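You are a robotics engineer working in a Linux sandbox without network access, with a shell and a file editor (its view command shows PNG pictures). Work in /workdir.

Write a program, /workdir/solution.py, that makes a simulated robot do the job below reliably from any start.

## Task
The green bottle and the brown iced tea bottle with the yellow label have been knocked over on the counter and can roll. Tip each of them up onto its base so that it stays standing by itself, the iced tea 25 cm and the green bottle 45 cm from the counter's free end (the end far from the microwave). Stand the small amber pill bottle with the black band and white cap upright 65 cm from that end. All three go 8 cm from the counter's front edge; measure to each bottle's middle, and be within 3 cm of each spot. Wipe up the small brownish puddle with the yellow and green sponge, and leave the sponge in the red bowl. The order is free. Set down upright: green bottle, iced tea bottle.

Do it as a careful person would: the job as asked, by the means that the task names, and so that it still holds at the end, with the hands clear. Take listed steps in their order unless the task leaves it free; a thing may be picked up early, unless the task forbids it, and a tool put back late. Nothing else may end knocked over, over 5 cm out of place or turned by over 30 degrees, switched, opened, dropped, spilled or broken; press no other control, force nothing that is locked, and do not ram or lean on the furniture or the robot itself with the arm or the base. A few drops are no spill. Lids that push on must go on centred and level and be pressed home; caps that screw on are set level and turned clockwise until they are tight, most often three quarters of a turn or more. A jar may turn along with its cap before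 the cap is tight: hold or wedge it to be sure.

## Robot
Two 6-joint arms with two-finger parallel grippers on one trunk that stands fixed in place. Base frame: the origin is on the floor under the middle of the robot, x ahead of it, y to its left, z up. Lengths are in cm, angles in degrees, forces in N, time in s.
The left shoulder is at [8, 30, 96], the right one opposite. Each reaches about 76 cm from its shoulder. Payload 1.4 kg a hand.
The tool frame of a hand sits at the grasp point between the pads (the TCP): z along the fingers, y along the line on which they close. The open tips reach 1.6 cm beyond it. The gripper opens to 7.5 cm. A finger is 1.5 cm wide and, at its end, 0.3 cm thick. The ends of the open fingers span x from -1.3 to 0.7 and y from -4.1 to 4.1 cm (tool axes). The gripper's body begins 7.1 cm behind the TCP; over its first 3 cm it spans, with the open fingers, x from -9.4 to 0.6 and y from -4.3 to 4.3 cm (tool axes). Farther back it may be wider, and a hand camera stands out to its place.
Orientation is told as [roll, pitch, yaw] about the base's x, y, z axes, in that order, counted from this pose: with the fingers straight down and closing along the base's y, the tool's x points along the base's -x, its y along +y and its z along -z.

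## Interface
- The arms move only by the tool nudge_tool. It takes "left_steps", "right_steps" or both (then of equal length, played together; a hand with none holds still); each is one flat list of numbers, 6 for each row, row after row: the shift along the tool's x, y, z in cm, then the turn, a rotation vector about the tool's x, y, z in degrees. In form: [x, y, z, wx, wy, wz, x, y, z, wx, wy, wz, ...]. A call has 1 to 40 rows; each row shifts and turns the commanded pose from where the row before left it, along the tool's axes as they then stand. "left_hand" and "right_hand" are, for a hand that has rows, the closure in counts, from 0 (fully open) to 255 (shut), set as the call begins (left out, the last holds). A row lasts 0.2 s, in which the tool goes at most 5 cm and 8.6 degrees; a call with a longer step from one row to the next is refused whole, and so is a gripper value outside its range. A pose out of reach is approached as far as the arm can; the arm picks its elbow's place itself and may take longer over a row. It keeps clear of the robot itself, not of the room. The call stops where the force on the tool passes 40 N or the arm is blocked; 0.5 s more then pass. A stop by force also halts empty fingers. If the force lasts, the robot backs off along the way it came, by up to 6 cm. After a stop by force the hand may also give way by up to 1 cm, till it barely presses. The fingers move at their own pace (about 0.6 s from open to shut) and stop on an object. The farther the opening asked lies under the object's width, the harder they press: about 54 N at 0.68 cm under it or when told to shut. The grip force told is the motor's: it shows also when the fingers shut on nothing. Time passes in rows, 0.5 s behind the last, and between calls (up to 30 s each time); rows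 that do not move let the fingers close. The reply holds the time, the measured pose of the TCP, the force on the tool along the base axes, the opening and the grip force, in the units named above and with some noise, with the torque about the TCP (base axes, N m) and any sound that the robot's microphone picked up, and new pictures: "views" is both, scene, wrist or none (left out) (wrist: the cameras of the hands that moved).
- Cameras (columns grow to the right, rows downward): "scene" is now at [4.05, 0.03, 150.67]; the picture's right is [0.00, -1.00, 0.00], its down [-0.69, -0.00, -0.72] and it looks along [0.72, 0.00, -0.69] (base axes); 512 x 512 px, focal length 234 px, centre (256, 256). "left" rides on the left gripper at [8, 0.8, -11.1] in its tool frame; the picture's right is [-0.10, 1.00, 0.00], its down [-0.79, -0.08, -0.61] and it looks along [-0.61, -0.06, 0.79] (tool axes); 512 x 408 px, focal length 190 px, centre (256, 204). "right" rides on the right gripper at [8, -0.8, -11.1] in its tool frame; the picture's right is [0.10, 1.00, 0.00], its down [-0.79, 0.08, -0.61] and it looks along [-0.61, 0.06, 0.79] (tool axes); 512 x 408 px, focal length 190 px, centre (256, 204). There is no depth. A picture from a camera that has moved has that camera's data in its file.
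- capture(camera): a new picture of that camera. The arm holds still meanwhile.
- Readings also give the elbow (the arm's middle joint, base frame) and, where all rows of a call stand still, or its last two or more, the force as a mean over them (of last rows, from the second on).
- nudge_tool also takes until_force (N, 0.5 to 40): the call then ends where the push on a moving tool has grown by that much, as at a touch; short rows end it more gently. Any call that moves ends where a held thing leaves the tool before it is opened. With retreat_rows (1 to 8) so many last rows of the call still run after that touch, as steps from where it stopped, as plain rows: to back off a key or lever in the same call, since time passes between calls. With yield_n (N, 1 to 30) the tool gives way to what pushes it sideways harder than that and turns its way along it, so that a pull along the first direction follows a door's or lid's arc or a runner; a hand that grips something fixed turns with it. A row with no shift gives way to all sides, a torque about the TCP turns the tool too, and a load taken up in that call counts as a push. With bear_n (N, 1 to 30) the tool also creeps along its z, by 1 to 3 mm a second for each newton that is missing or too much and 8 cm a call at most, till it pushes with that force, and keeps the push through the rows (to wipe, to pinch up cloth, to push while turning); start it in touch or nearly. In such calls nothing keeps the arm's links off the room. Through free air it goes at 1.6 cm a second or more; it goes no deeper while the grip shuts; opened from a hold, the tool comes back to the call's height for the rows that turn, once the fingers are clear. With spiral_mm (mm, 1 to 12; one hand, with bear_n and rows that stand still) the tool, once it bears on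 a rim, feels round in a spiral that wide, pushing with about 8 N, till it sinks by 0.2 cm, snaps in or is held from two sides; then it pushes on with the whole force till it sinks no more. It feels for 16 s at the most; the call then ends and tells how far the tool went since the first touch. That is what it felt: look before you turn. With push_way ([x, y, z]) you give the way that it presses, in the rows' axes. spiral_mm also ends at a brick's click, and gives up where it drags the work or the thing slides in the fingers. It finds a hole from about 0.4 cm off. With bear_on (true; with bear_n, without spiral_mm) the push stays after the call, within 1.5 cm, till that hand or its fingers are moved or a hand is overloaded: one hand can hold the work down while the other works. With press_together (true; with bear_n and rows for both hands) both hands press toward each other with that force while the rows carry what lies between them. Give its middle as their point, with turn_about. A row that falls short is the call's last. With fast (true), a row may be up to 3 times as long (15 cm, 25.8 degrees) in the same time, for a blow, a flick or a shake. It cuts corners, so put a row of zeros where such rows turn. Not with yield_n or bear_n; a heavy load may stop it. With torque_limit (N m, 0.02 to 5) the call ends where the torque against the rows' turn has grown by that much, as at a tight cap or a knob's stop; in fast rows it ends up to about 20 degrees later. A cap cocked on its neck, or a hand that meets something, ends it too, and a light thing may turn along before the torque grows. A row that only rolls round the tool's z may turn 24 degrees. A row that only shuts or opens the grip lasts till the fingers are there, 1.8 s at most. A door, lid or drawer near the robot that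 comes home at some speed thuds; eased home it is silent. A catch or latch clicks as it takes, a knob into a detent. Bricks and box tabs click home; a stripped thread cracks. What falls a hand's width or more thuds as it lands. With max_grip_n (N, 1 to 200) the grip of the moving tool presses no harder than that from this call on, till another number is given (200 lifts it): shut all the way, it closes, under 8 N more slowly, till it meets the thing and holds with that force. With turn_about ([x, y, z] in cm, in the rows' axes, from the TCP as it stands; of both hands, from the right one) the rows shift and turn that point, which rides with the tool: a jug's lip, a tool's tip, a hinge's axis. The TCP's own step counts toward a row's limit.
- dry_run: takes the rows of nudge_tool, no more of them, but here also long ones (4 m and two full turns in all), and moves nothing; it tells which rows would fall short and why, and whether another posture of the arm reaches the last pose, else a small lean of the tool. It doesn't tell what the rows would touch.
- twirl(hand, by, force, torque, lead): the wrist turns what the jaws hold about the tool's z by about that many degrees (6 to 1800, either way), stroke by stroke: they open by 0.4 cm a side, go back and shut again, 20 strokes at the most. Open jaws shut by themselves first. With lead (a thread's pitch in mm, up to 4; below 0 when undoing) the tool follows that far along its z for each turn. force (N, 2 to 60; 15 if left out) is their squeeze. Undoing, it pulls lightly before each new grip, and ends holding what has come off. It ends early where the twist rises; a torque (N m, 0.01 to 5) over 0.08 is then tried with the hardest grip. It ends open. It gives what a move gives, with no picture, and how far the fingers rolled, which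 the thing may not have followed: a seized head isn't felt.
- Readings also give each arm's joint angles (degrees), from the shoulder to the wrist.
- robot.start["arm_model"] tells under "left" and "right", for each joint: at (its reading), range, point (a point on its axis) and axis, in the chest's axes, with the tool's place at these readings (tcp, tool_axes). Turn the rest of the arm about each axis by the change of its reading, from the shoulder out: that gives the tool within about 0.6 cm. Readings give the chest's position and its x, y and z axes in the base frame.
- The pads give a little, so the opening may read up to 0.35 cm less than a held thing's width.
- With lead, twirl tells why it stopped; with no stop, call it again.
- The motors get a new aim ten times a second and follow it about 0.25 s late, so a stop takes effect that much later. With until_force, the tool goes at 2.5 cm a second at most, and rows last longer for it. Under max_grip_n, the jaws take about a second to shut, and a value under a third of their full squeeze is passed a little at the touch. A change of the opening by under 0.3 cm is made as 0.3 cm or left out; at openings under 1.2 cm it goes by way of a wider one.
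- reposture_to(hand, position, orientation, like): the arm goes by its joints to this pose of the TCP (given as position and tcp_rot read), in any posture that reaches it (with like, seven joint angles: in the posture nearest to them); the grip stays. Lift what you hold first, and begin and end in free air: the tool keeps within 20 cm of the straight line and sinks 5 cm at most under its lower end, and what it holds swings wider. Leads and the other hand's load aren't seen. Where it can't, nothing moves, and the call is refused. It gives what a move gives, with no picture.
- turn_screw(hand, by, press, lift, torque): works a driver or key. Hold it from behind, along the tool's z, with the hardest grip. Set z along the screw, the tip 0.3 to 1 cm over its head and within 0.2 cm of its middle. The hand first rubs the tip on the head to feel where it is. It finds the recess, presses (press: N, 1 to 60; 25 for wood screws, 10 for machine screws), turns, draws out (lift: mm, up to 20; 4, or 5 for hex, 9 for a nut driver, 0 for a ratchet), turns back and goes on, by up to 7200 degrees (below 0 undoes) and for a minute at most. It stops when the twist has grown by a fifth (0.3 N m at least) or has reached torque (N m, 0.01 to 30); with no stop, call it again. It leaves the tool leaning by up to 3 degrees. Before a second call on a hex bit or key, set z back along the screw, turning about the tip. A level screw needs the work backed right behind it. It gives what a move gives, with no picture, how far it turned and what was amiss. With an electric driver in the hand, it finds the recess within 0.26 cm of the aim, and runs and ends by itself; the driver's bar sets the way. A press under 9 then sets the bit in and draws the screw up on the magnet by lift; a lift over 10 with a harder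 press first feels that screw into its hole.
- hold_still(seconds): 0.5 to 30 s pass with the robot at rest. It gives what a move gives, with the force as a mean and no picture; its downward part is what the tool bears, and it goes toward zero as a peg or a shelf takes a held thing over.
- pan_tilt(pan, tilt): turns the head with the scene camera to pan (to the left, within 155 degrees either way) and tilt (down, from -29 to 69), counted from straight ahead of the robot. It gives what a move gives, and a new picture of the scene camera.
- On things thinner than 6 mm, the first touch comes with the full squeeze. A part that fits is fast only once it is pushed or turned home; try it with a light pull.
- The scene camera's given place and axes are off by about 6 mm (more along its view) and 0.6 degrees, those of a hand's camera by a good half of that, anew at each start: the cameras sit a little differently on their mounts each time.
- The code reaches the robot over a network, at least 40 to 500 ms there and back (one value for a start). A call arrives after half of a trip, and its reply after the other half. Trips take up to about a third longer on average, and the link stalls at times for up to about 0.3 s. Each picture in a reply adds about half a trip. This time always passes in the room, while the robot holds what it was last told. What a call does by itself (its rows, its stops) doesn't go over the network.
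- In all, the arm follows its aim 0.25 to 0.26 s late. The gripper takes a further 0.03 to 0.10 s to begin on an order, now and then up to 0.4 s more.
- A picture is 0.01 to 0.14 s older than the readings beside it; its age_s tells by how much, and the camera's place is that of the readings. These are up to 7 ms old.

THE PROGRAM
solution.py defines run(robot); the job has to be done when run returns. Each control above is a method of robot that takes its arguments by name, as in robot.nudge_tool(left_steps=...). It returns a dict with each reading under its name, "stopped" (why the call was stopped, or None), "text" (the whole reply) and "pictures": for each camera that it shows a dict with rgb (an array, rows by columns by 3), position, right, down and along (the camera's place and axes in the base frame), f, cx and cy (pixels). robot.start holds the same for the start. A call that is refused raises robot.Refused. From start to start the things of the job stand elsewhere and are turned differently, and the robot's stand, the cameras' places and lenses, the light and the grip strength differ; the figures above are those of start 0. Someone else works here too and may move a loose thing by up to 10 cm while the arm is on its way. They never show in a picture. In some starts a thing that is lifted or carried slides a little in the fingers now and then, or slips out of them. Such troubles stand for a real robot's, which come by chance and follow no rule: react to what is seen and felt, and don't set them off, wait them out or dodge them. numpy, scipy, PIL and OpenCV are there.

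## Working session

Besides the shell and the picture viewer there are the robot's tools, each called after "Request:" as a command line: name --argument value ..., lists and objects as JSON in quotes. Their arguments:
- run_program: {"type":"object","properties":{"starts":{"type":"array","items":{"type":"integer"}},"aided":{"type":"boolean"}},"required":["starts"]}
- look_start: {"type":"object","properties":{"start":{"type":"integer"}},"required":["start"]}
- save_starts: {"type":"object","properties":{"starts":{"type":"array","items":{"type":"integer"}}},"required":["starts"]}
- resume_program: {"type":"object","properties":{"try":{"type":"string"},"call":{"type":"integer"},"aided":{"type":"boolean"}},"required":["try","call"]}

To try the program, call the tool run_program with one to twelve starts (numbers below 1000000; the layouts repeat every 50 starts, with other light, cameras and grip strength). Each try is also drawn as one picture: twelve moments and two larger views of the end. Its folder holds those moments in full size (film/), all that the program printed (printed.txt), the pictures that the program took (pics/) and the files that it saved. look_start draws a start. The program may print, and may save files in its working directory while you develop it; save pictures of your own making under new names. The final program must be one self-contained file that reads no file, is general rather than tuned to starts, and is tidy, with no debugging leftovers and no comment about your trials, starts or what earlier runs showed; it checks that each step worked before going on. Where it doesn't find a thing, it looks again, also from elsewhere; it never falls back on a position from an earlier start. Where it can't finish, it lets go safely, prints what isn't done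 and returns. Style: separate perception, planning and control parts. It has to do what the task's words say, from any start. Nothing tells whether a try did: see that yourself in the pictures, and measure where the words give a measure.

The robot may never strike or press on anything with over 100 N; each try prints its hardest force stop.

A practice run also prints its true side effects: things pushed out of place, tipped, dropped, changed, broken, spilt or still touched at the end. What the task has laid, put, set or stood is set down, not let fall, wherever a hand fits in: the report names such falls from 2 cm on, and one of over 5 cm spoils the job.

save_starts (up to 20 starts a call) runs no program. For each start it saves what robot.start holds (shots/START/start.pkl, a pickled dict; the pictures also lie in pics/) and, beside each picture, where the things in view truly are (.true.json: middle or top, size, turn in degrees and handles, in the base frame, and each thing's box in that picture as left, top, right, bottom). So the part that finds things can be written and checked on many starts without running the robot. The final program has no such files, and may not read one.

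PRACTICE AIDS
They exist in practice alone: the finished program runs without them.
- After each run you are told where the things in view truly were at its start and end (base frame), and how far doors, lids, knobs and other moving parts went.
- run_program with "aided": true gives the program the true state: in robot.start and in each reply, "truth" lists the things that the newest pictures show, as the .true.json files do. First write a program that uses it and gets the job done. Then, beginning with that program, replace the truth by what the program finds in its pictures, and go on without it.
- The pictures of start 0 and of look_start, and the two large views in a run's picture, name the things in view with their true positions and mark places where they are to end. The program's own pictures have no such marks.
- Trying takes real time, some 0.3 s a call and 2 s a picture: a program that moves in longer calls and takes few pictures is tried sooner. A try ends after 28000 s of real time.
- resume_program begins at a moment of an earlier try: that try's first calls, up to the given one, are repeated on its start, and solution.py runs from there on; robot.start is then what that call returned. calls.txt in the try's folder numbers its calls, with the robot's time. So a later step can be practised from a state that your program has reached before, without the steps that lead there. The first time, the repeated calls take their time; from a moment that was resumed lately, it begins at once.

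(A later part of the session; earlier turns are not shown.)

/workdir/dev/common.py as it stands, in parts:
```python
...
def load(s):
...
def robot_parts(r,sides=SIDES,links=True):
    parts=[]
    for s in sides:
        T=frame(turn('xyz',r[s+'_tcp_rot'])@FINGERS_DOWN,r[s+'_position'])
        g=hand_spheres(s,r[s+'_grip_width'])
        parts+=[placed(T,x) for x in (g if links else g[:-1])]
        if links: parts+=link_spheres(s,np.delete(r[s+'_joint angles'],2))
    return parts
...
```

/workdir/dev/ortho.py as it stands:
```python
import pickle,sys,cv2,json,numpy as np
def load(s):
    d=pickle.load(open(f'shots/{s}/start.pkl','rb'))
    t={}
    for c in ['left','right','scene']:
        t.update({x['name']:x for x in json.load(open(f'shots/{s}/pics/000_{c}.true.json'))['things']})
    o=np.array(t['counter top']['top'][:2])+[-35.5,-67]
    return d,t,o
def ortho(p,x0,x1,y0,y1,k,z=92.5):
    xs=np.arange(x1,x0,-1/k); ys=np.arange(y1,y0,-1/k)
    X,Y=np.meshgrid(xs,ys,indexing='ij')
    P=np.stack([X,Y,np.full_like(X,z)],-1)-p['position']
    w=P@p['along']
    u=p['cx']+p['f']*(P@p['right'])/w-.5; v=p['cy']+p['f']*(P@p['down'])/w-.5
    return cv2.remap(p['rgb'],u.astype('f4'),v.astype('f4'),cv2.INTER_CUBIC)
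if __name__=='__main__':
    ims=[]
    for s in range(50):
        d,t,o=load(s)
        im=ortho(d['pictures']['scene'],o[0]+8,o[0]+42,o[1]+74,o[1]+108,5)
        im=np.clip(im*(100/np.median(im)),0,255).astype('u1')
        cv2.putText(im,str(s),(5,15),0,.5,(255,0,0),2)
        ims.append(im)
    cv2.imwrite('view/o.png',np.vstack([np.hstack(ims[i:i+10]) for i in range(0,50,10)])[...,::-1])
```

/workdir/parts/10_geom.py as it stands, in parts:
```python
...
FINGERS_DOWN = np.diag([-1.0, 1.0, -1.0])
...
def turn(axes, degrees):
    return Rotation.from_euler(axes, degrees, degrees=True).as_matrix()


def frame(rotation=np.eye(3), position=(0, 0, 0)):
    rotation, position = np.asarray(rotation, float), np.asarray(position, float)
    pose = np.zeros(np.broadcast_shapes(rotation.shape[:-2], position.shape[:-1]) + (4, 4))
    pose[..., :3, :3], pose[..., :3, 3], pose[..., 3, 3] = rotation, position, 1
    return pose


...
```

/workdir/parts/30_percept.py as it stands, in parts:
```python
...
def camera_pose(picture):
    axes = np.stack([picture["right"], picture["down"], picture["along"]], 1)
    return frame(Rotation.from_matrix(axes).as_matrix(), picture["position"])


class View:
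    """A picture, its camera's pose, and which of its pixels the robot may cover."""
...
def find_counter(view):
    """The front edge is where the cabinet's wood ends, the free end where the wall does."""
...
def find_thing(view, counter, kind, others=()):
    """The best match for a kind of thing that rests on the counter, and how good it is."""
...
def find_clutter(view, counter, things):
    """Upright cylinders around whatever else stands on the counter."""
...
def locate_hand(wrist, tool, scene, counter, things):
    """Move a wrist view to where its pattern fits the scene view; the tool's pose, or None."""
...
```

View /workdir/start0/pics/000_scene.png

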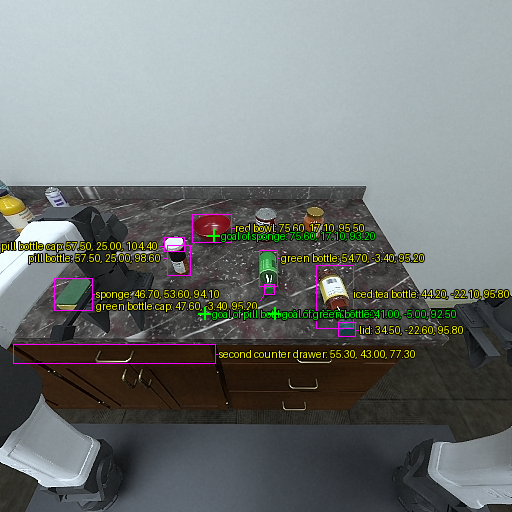

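```bash
cd /workdir; ls runs/005_start0 runs/005_start0/pics runs/006_start2/pics; head -30 /tmp/r0.txt; cat dev/x2.py; cat dev/reg.py | head -80
```

```text
runs/005_start0:
calls.txt
film
film.png
log.pkl
pics
printed.txt
solution.py

runs/005_start0/pics:
000_left.json
000_left.png
000_right.json
000_right.png
000_scene.json
000_scene.png
004_scene.json
004_scene.png
008_left.json
008_left.png
010_left.json
010_left.png
013_left.json
013_left.png
016_left.json
016_left.png
018_left.json
018_left.png
021_left.json
021_left.png
023_left.json
023_left.png
025_left.json
025_left.png
028_left.json
028_left.png
030_left.json
030_left.png
033_left.json
033_left.png
035_left.json
035_left.png
038_left.json
038_left.png
041_left.json
041_left.png
048_right.json
048_right.png
051_right.json
051_right.png
053_right.json
053_right.png
056_right.json
056_right.png
058_right.json
058_right.png
061_right.json
061_right.png
063_right.json
063_right.png
065_right.json
065_right.png
068_right.json
068_right.png
071_right.json
071_right.png
073_right.json
073_right.png
075_right.json
075_right.png
078_right.json
078_right.png
080_right.json
080_right.png

runs/006_start2/pics:
000_left.json
000_left.png
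000_right.json
000_right.png
000_scene.json
000_scene.png
004_scene.json
004_scene.png
005_scene.json
005_scene.png
006_scene.json
006_scene.png
010_scene.json
010_scene.png
012_scene.json
012_scene.png
015_scene.json
015_scene.png
cal0 left ncc 0.63 [-4.53  3.37 -0.88  0.24  0.32 -0.81] [59.2, 37.9, 110.71] [-13.5, 12.7, 0.0, 88.3, 22.5, 88.3, 105.0]
cal1 left ncc 0.71 [-3.99  3.89  0.4  -0.04  0.16 -0.08] [48.69, 26.71, 109.41] [2.7, 7.4, 0.0, 78.4, 61.6, 100.6, 92.5]
cal2 left ncc 0.64 [-4.2   2.61  0.1  -0.2   0.06  0.01] [51.2, 35.2, 115.17] [-23.1, 8.6, 0.0, 80.6, 47.7, 55.9, 98.1]
cal3 left ncc 0.80 [-4.79  3.02  0.55 -0.31  0.13 -0.85] [50.43, 46.27, 114.0] [-17.8, 19.0, 0.0, 55.0, 69.0, 81.5, -90.9]
cal4 left ncc 0.76 [-3.36  2.7  -0.03 -0.02  0.14 -1.4 ] [53.52, 47.93, 117.17] [-7.7, 22.8, 0.0, 55.3, 59.6, 117.4, -106.5]
cal5 left ncc 0.57 [-1.76  4.87 -0.07  0.07  0.79 -1.46] [56.12, 18.25, 109.11] [21.2, 26.4, 0.0, 58.4, 54.9, 101.3, -64.5]
cal6 left ncc 0.66 [-1.45  3.7  -0.05  0.18  0.82 -1.37] [55.05, 22.85, 111.73] [24.2, 21.3, 0.0, 70.9, 47.6, 127.3, -85.9]
cal7 left ncc 0.82 [-1.39  4.5   0.45 -0.17  0.35 -0.89] [43.85, 26.18, 114.67] [21.6, 2.0, 0.0, 77.2, 67.8, 112.8, -78.1]
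cal8 left ncc 0.75 [-1.72  3.61 -0.68  0.34  0.42 -1.42] [51.5, 28.88, 111.72] [19.2, 8.7, 0.0, 90.0, 33.7, 129.6, -75.7]
cal9 left ncc 0.72 [-2.64  3.32 -0.41 -0.13  0.03 -1.44] [57.14, 37.0, 114.03] [0.7, 15.6, 0.0, 72.1, 42.8, 101.8, -97.4]
cal10 left ncc 0.93 [ 0.21  4.81  0.45 -0.    0.6  -0.26] [40.89, 2.38, 114.18] [26.1, 11.8, 0.0, 68.8, 59.5, 70.7, 72.2]
cal11 left ncc 0.63 [-2.64  3.77  0.35 -0.41  0.25 -0.21] [51.2, 19.07, 115.49] [4.2, 20.6, 0.0, 51.0, 72.4, 78.7, 87.1]
cal12 left ncc 0.93 [-1.19  3.87  0.85 -0.33  0.03 -0.29] [39.2, 14.37, 117.52] [14.3, 2.1, 0.0, 66.3, 80.4, 80.8, 98.3]
cal13 left ncc 0.84 [-4.14  2.16  0.5  -0.07  0.05 -1.01] [46.13, 49.2, 111.21] [-6.9, 23.2, 0.0, 64.3, 68.6, 131.9, -70.5]
cal0 right ncc 0.63 [-2.12 -1.78  2.63 -0.76  0.16  1.06] [51.47, -19.72, 118.24] [26.8, 28.8, 0.0, 35.3, 77.7, 118.0, -66.0]
cal1 right ncc 0.96 [-1.12 -4.14  3.23 -1.21  0.69  0.9 ] [48.22, -2.3, 112.35] [26.6, 19.9, 0.0, 62.6, 59.3, 84.2, 108.8]
cal2 right ncc 0.85 [ 0.82 -4.29  3.27 -0.73 -0.42  0.42] [44.06, -8.83, 109.91] [11.2, 16.9, 0.0, 74.6, 59.1, 51.9, 62.9]
cal3 right ncc 0.75 [-0.35 -4.34  3.69 -0.37 -0.13  0.68] [45.04, -15.97, 111.21] [-0.1, 13.0, 0.0, 78.1, 66.8, 49.9, 89.9]
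cal4 right ncc 0.70 [-2.24 -3.15  2.75 -0.59 -0.36  0.74] [51.36, -28.94, 109.46] [-11.8, 26.4, 0.0, 55.0, 69.4, 61.5, 38.0]
cal5 right ncc 0.77 [-2.9  -5.34  2.11 -0.97  0.08  0.83] [49.51, -22.18, 116.6] [-9.8, 22.3, 0.0, 57.0, 74.9, 43.5, 86.6]
cal6 right ncc 0.93 [-1.83 -3.9   2.78 -0.87  0.22  1.13] [48.33, -12.97, 116.65] [11.5, 9.0, 0.0, 70.1, 60.1, 75.2, 110.4]
cal7 right ncc 0.93 [-0.87 -5.43  2.47 -1.15  0.32  0.98] [42.9, -10.13, 117.86] [7.9, 19.5, 0.0, 55.5, 78.5, 45.9, 75.5]
cal8 right ncc 0.92 [-0.37 -3.62  3.08 -0.85 -0.03  0.86] [47.34, -7.45, 116.9] [21.0, 20.0, 0.0, 49.5, 72.4, 83.3, 95.8]
cal9 right ncc 0.83 [-1.85 -2.53  3.32 -0.79 -0.59  0.87] [45.0, -42.98, 110.21] [-8.3, 17.1, 0.0, 61.7, 78.0, 100.7, -72.5]
cal10 right ncc 0.70 [-2.44 -2.98  2.93 -0.67  0.5   1.05] [50.03, -19.94, 116.29] [23.4, 19.1, 0.0, 51.2, 76.0, 103.9, -93.7]
cal11 right ncc 0.61 [-2.29 -2.08  3.3  -0.69  0.32  1.3 ] [55.77, -19.49, 117.7] [23.1, 31.2, 0.0, 35.2, 73.0, 110.1, -92.8]
cal12 right ncc 0.97 [-0.25 -4.92  2.15 -1.2  -0.17  0.88] [46.81, 3.53, 113.92] [27.8, 17.5, 0.0, 74.9, 34.8, 66.6, 98.4]
cal13 right ncc 0.68 [-0.65 -3.76  1.61 -0.49  0.09  0.61] [52.12, 11.14, 114.09] [29.6, 41.8, 0.0, 46.0, 32.9, 55.2, 104.0]
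import pickle
FULL_OPENING=7.5
np.set_printoptions(precision=2,suppress=True,linewidth=200)
def tool(p,az,th,roll=0): return frame(turn('yz',[-th,az])@FINGERS_DOWN@turn('z',roll),p)
def run(robot):
    rig=Rig(robot); LOG=[]
    def goq(h,q,pace=2.5):
        qs=np.linspace(h.joints,q,60); h.follow(h.arm.forward(qs)[0],pace)
    def go(h,T,pace=2.5):
        q=h.arm.inverse(T); assert h.arm.margin(q)>2,q
        goq(h,q,pace); print('  err',h.pose[:3,3]-T[:3,3],pose_gap(h.pose,T))
    def snap(h,tag,scene=False):
        r=robot.capture(camera=h.side); r=dict(rig.reply,**r)
        if scene: r['pictures']['scene']=rig.look('scene')
        LOG.append((tag,h.side,r)); print(tag,h.pose[:3,3],h.width,h.reading('wrist_force'),h.reading('moment'))
    L,R=rig.hands['left'],rig.hands['right']
    T={t['name']:t for t in robot.start['truth']['things']} if isinstance(robot.start['truth'],dict) else {t['name']:t for t in robot.start['truth']}
    goq(L,[-70,-20,90,50,90,0]); goq(R,[-70,-20,90,50,90,0])
    rig.turn_head(0,45); LOG.append(('scene','',rig.reply))
    rng=np.random.default_rng(1)
    for h in (L,R):
        goq(h,[0,0,70,50,90,0])
        n=0
        while n<14:
            q=rng.uniform([-25,0,25,0,40,-110],[30,50,110,80,140,110]); P=h.arm.forward(q)[0]
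            cam=transform(P,np.array([[8,0,-11.]]))[0]; al=P[:3,:3]@[-.61,0,.79]
            path=h.arm.forward(np.linspace(h.joints,q,30))[0]
            if P[2,3]<109 or P[2,3]>118 or path[:,2,3].min()<109 or al[2]>-.45 or cam[2]<110: continue
            hit=cam+al*(92.5-cam[2])/al[2]
            if not(42<hit[0]<80 and -35<hit[1]<65): continue
            goq(h,q); snap(h,'cal%d'%n); n+=1
        goq(h,[0,0,70,50,90,0]); goq(h,[-70,-20,90,50,90,0])
    pickle.dump(LOG,open('log.pkl','wb'))
import pickle,cv2,numpy as np,sys,itertools
from scipy.spatial.transform import Rotation as Rot
from scipy.optimize import least_squares
from ortho import load
np.set_printoptions(precision=2,suppress=True,linewidth=200)
def camR(p): return np.stack([p['right'],p['down'],p['along']],1)
def warp(img,pos,R,p,G):
    P=(G-pos)@R; w=np.maximum(P[...,2],1e-3)
    u=p['cx']+p['f']*P[...,0]/w-.5; v=p['cy']+p['f']*P[...,1]/w-.5
    return cv2.remap(img,u.astype('f4'),v.astype('f4'),cv2.INTER_LINEAR,borderValue=np.nan)
def grid(x0,x1,y0,y1,k):
    X,Y=np.meshgrid(np.arange(x1,x0,-1/k),np.arange(y1,y0,-1/k),indexing='ij'); return np.stack([X,Y,np.full_like(X,92.5)],-1)
def feat(o,k,s):
    m=np.isfinite(o).astype('f4'); o=np.nan_to_num(o)
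    g=lambda s:cv2.GaussianBlur(o*m,(0,0),s*k)/np.maximum(cv2.GaussianBlur(m,(0,0),s*k),1e-3)
    f=g(s)-g(4*s); return np.tanh(f/.15),m
def prep(p,wrist):
    rgb=p['rgb'].astype('f4'); g=np.log(rgb.mean(2)+10)
    b=cv2.GaussianBlur(rgb,(0,0),1.5); sat=(b.max(2)-b.min(2))/(b.max(2)+10)
    bad=cv2.dilate((sat>.45).astype('u1'),np.ones((9,9),'u1'))>0
    if wrist:
        m=np.zeros(g.shape,'u1'); cv2.fillPoly(m,[np.array([[200,165],[225,175],[222,255],[295,255],[295,165],[320,165],[420,265],[370,408],[170,408],[100,270]])],1); bad|=m>0
    g[bad]=np.nan; return g
def register(scene,w,corner):
    pos=w['position']; R=camR(w); k=3
    c=pos+w['along']*10
    G=grid(max(corner[0]+1,c[0]-22),c[0]+22,max(corner[1]+1,c[1]-22),c[1]+22,k)
    So=warp(prep(scene,0),scene['position'],camR(scene),scene,G); W=prep(w,1)
    piv=pos+w['along']*13
    def mk(x):
        dR=Rot.from_rotvec(x[:3],degrees=True).as_matrix(); return piv+dR@(pos-piv)+x[3:],dR@R
    def res(x,s,S):
        f,m=feat(warp(W,*mk(x),w,G),k,s); return f,m*S[1]
    def ncc(x,s,S):
        f,m=res(x,s,S); return (f*S[0]*m).sum()/np.sqrt((f*f*m).sum()*(S[0]**2*m).sum()+1e-6)
    from scipy.optimize import minimize
    best=None
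    S=feat(So,k,.8)
    st=sorted([np.array([a,b,c,0,0,0.]) for a in(-4,0,4) for b in (-6,-3,0,3,6) for c in(-4,0,4)],key=lambda x:-ncc(x,.8,S))[:2]
    for x in st:
        for s in (.8,.35):
            S=feat(So,k,s)
            r=minimize(lambda x:-ncc(x*[3,3,3,1,1,1],s,S),x/[3,3,3,1,1,1],method='BFGS',options=dict(eps=.02,maxiter=25)); x=r.x*[3,3,3,1,1,1]
        if best is None or r.fun<best[0]: best=(r.fun,x)
    return best
if __name__=='__main__':
    L=pickle.load(open(sys.argv[1],'rb')); d,t,o=load(int(sys.argv[2]))
    sc=[r for t,h,r in L if t=='scene'][0]['pictures']['scene']
    for t,h,r in L:
        if h and h in r['pictures'] and r['pictures'][h]['position'][0]>o[0]-8:
            f,x=register(sc,r['pictures'][h],o); print(t,h,'ncc %.2f'%-f,x,r[h+'_position'],r[h+'_joint angles'])
```

```bash
cd /workdir; cat > dev/t_reg.py <<'E'
from common import *
run,s=sys.argv[1],int(sys.argv[2])
L=pickle.load(open(f'runs/{run}/log.pkl','rb')); d,T,C=load(s)
r=L[0][2]; p=r['pictures']['scene']; sv=View(p,camera_pose(p),robot_parts(r)); c=find_counter(sv); sv=View(p,camera_pose(p),robot_parts(r),c)
F=[find_thing(sv,c,k)[0] for k in KINDS]; F+=find_clutter(sv,c,F)
for tag,h,r in L[1:]:
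    p=r['pictures'][h]; t0=time.time()
    tool=frame(turn('xyz',r[h+'_tcp_rot'])@FINGERS_DOWN,r[h+'_position'])
    v=View(p,camera_pose(p),robot_parts(r,[h],False),c)
    t=locate_hand(v,tool,sv,c,F)
    if t is None: print(tag,h,'none',v.agreeing); continue
    print(tag,h,v.agreeing,Rotation.from_matrix(t[:3,:3]@tool[:3,:3].T).as_rotvec(degrees=True),t[:3,3]-tool[:3,3],'%.1fs'%(time.time()-t0))
E
export OMP_NUM_THREADS=1; python3 dev/t_reg.py 005_start0 0 > /tmp/a0.txt & python3 dev/t_reg.py 005_start50 50 > /tmp/a50.txt; wait; paste /tmp/a0.txt <(cut -d'[' -f2 /tmp/r0.txt);  paste /tmp/a50.txt <(cut -d'[' -f2 /tmp/r50.txt)
```

```text
cal0 left (np.int64(140), 140) [-3.83  3.45 -0.86] [ 0.21 -0.04 -0.9 ] 1.0s	-4.53  3.37 -0.88  0.24  0.32 -0.81] 
cal1 left (np.int64(110), 113) [-3.16  4.15  0.74] [-0.02  0.05 -0.51] 0.8s	-3.99  3.89  0.4  -0.04  0.16 -0.08] 
cal2 left (np.int64(149), 150) [-4.53  3.12 -0.29] [ 0.03  0.11 -0.02] 0.8s	-4.2   2.61  0.1  -0.2   0.06  0.01] 
cal3 left (np.int64(149), 149) [-4.44  2.88  0.56] [-0.44 -0.04 -0.94] 0.9s	-4.79  3.02  0.55 -0.31  0.13 -0.85] 
cal4 left (np.int64(173), 174) [-3.75  2.86  0.  ] [ 0.07  0.31 -1.45] 0.9s	-3.36  2.7  -0.03 -0.02  0.14 -1.4 ] 
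cal5 left (np.int64(85), 90) [-1.27  4.67  0.2 ] [-0.15  0.87 -1.19] 0.7s	-1.76  4.87 -0.07  0.07  0.79 -1.46] 
cal6 left (np.int64(136), 138) [-1.4   4.17 -0.11] [ 0.33  0.84 -1.47] 0.8s	-1.45  3.7  -0.05  0.18  0.82 -1.37] 
cal7 left (np.int64(144), 145) [-1.58  4.3   0.32] [-0.3   0.4  -1.04] 0.8s	-1.39  4.5   0.45 -0.17  0.35 -0.89] 
cal8 left (np.int64(140), 140) [-1.6   3.88 -0.83] [ 0.37  0.35 -1.46] 0.8s	-1.72  3.61 -0.68  0.34  0.42 -1.42] 
cal9 left (np.int64(139), 146) [-3.03  3.62 -0.58] [-0.01  0.21 -1.47] 0.9s	-2.64  3.32 -0.41 -0.13  0.03 -1.44] 
cal10 left (np.int64(108), 110) [-0.4   5.17  0.33] [ 0.05  0.94 -0.26] 0.8s	 0.21  4.81  0.45 -0.    0.6  -0.26] 
cal11 left (np.int64(154), 156) [-2.61  4.54  0.27] [-0.11  0.19 -0.14] 0.9s	-2.64  3.77  0.35 -0.41  0.25 -0.21] 
cal12 left (np.int64(135), 136) [-1.86  4.47  0.79] [-0.2   0.44 -0.22] 0.8s	-1.19  3.87  0.85 -0.33  0.03 -0.29] 
cal13 left (np.int64(134), 134) [-3.94  2.32  0.54] [-0.05 -0.07 -1.1 ] 0.7s	-4.14  2.16  0.5  -0.07  0.05 -1.01] 
cal0 right (np.int64(123), 124) [-1.46 -1.51  2.84] [-0.64 -0.23  1.17] 0.6s	-2.12 -1.78  2.63 -0.76  0.16  1.06] 
cal1 right (np.int64(147), 151) [-1.09 -4.14  3.19] [-1.14  0.67  0.9 ] 0.7s	-1.12 -4.14  3.23 -1.21  0.69  0.9 ] 
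cal2 right (np.int64(97), 99) [-0.45 -5.68  2.71] [-1.24  0.06  0.49] 0.6s	 0.82 -4.29  3.27 -0.73 -0.42  0.42] 
cal3 right (np.int64(78), 78) [-1.23 -5.72  2.77] [-1.13  0.11  0.85] 0.6s	-0.35 -4.34  3.69 -0.37 -0.13  0.68] 
cal4 right (np.int64(104), 104) [-2.37 -4.55  3.12] [-1.   -0.42  0.47] 0.6s	-2.24 -3.15  2.75 -0.59 -0.36  0.74] 
cal5 right (np.int64(116), 117) [-2.12 -5.8   2.1 ] [-1.19 -0.31  0.84] 0.6s	-2.9  -5.34  2.11 -0.97  0.08  0.83] 
cal6 right (np.int64(153), 157) [-1.93 -4.27  2.7 ] [-1.01  0.28  1.19] 0.7s	-1.83 -3.9   2.78 -0.87  0.22  1.13] 
cal7 right (np.int64(104), 104) [-0.4  -6.    2.52] [-1.28  0.06  0.71] 0.6s	-0.87 -5.43  2.47 -1.15  0.32  0.98] 
cal8 right (np.int64(141), 144) [-1.3  -4.17  2.98] [-1.09  0.43  0.93] 0.7s	-0.37 -3.62  3.08 -0.85 -0.03  0.86] 
cal9 right (np.int64(97), 99) [-1.23 -1.91  3.7 ] [-0.44 -0.82  0.83] 0.6s	-1.85 -2.53  3.32 -0.79 -0.59  0.87] 
cal10 right (np.int64(112), 113) [-1.23 -2.46  3.19] [-0.42 -0.12  1.24] 0.7s	-2.44 -2.98  2.93 -0.67  0.5   1.05] 
cal11 right (np.int64(115), 116) [-1.72 -2.13  3.17] [-0.57  0.03  1.3 ] 0.9s	-2.29 -2.08  3.3  -0.69  0.32  1.3 ] 
cal12 right (np.int64(125), 128) [-0.8  -5.38  2.03] [-1.34  0.15  0.81] 0.9s	-0.25 -4.92  2.15 -1.2  -0.17  0.88] 
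cal13 right (np.int64(84), 85) [-0.21 -5.78  1.42] [-1.34 -0.02  0.67] 0.8s	-0.65 -3.76  1.61 -0.49  0.09  0.61] 
cal0 left (np.int64(139), 141) [-3.63  3.71 -0.65] [-0.74 -0.19 -1.82] 0.9s	-3.54  3.84 -0.46 -0.59 -0.1  -1.87] 
cal1 left (np.int64(106), 106) [-2.88  4.39  0.82] [-0.81  0.22 -1.36] 0.8s	-2.35  5.02  0.78 -0.51 -0.02 -1.17] 
cal2 left (np.int64(151), 151) [-4.29  3.12 -0.21] [-0.67 -0.17 -1.14] 0.8s	-4.25  3.77 -0.05 -0.39 -0.07 -0.97] 
cal3 left (np.int64(143), 143) [-4.26  2.57  0.45] [-0.72 -0.55 -1.61] 0.8s	-4.58  1.86  0.64 -0.99 -0.46 -1.73] 
cal4 left (np.int64(168), 169) [-3.93  2.92 -0.13] [-0.36 -0.03 -2.12] 0.9s	-4.1   2.16 -0.19 -0.74  0.1  -2.11] 
cal5 left (np.int64(62), 64) [-1.01  4.29  0.09] [-0.27  0.97 -1.52] 0.7s	 1.47  4.29  0.19 -0.32  0.71 -0.68] 
cal6 left (np.int64(127), 129) [-1.49  4.1  -0.16] [ 0.12  1.02 -1.92] 0.8s	-1.48  4.63 -0.11  0.39  1.08 -1.94] 
cal7 left (np.int64(126), 128) [-1.57  4.17  0.2 ] [-0.2   0.34 -1.7 ] 0.8s	-0.97  4.08  0.34 -0.18  0.06 -1.62] 
cal8 left (np.int64(129), 129) [-1.38  3.9  -0.89] [ 0.24  0.45 -1.84] 0.7s	-0.92  3.98 -0.71  0.24  0.29 -1.81] 
cal9 left (np.int64(134), 138) [-2.87  3.45 -0.71] [-0.38 -0.01 -2.04] 0.8s	-2.28  3.65 -0.71 -0.3  -0.19 -1.98] 
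cal10 left (np.int64(108), 108) [-0.11  4.94  0.46] [-0.11  1.52 -1.25] 0.7s	-0.25  5.3   0.77  0.01  1.58 -0.98] 
cal11 left (np.int64(128), 134) [-2.48  4.56  0.34] [-0.79  0.53 -1.17] 0.8s	-1.88  5.15  0.2  -0.41  0.26 -1.1 ] 
cal12 left (np.int64(120), 124) [-1.68  4.64  0.78] [-0.57  0.79 -1.19] 0.8s	-0.72  5.47  1.01 -0.15  0.34 -1.03] 
cal13 left (np.int64(137), 138) [-3.99  2.44  0.36] [-0.33 -0.3  -1.72] 0.8s	-3.9   2.05  0.3  -0.49 -0.31 -1.67] 
cal0 right (np.int64(115), 115) [-1.47 -1.57  3.19] [0.33 1.76 0.55] 0.8s	 1.22 -3.07  3.49 -0.19  0.29  0.12] 
cal1 right (np.int64(130), 133) [-1.1  -3.71  3.69] [-0.66  0.69 -0.28] 0.8s	-1.16 -4.21  3.66 -0.88  0.71 -0.38] 
cal2 right (np.int64(93), 93) [-0.68 -5.31  3.21] [-0.15  0.58 -0.5 ] 0.7s	 0.37 -4.8   3.78  0.11  0.15 -0.64] 
cal3 right (np.int64(73), 73) [-1.14 -5.17  3.4 ] [-0.57  0.59 -0.46] 0.7s	-0.   -4.78  3.66 -0.42  0.18 -0.72] 
cal4 right (np.int64(99), 99) [-2.56 -4.14  3.44] [ 0.17  0.18 -0.12] 0.7s	-2.63 -4.81  3.6  -0.13  0.14 -0.21] 
cal5 right (np.int64(111), 114) [-2.03 -5.35  2.7 ] [-0.54  0.4  -0.61] 0.8s	-1.4  -4.95  2.9  -0.31  0.1  -0.78] 
cal6 right (np.int64(141), 146) [-1.95 -3.86  3.2 ] [-0.56  0.61 -0.17] 0.8s	-1.66 -2.71  3.36 -0.18  0.48  0.15] 
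cal7 right (np.int64(104), 106) [-0.56 -5.59  3.08] [-0.34  0.61 -0.66] 0.7s	-0.05 -4.8   3.07 -0.06  0.3  -0.58] 
cal8 right (np.int64(139), 140) [-1.4  -3.87  3.4 ] [-0.44  0.48 -0.29] 0.8s	-1.26 -3.45  3.48 -0.25  0.36 -0.3 ] 
cal9 right (np.int64(100), 101) [-1.31 -1.85  4.11] [1.05 1.25 0.33] 0.7s	-1.42 -4.86  3.49 -0.04  1.35 -0.39] 
cal10 right (np.int64(102), 102) [-0.96 -2.57  3.63] [0.03 1.9  0.29] 0.7s	-0.51 -3.72  3.64 -0.48  1.64  0.03] 
cal11 right (np.int64(109), 109) [-1.49 -2.34  3.76] [-0.11  2.06  0.4 ] 0.8s	 1.06 -3.07  4.57 -0.62  0.61  0.72] 
cal12 right (np.int64(109), 112) [-1.16 -4.95  2.52] [-0.47  0.48 -0.37] 0.8s	-0.63 -4.46  2.7  -0.33  0.16 -0.26] 
cal13 right (np.int64(74), 75) [-0.51 -5.3   2.08] [-0.62  0.45 -0.59] 0.7s	-0.85 -3.71  1.96 -0.03  0.43 -0.53] 
```

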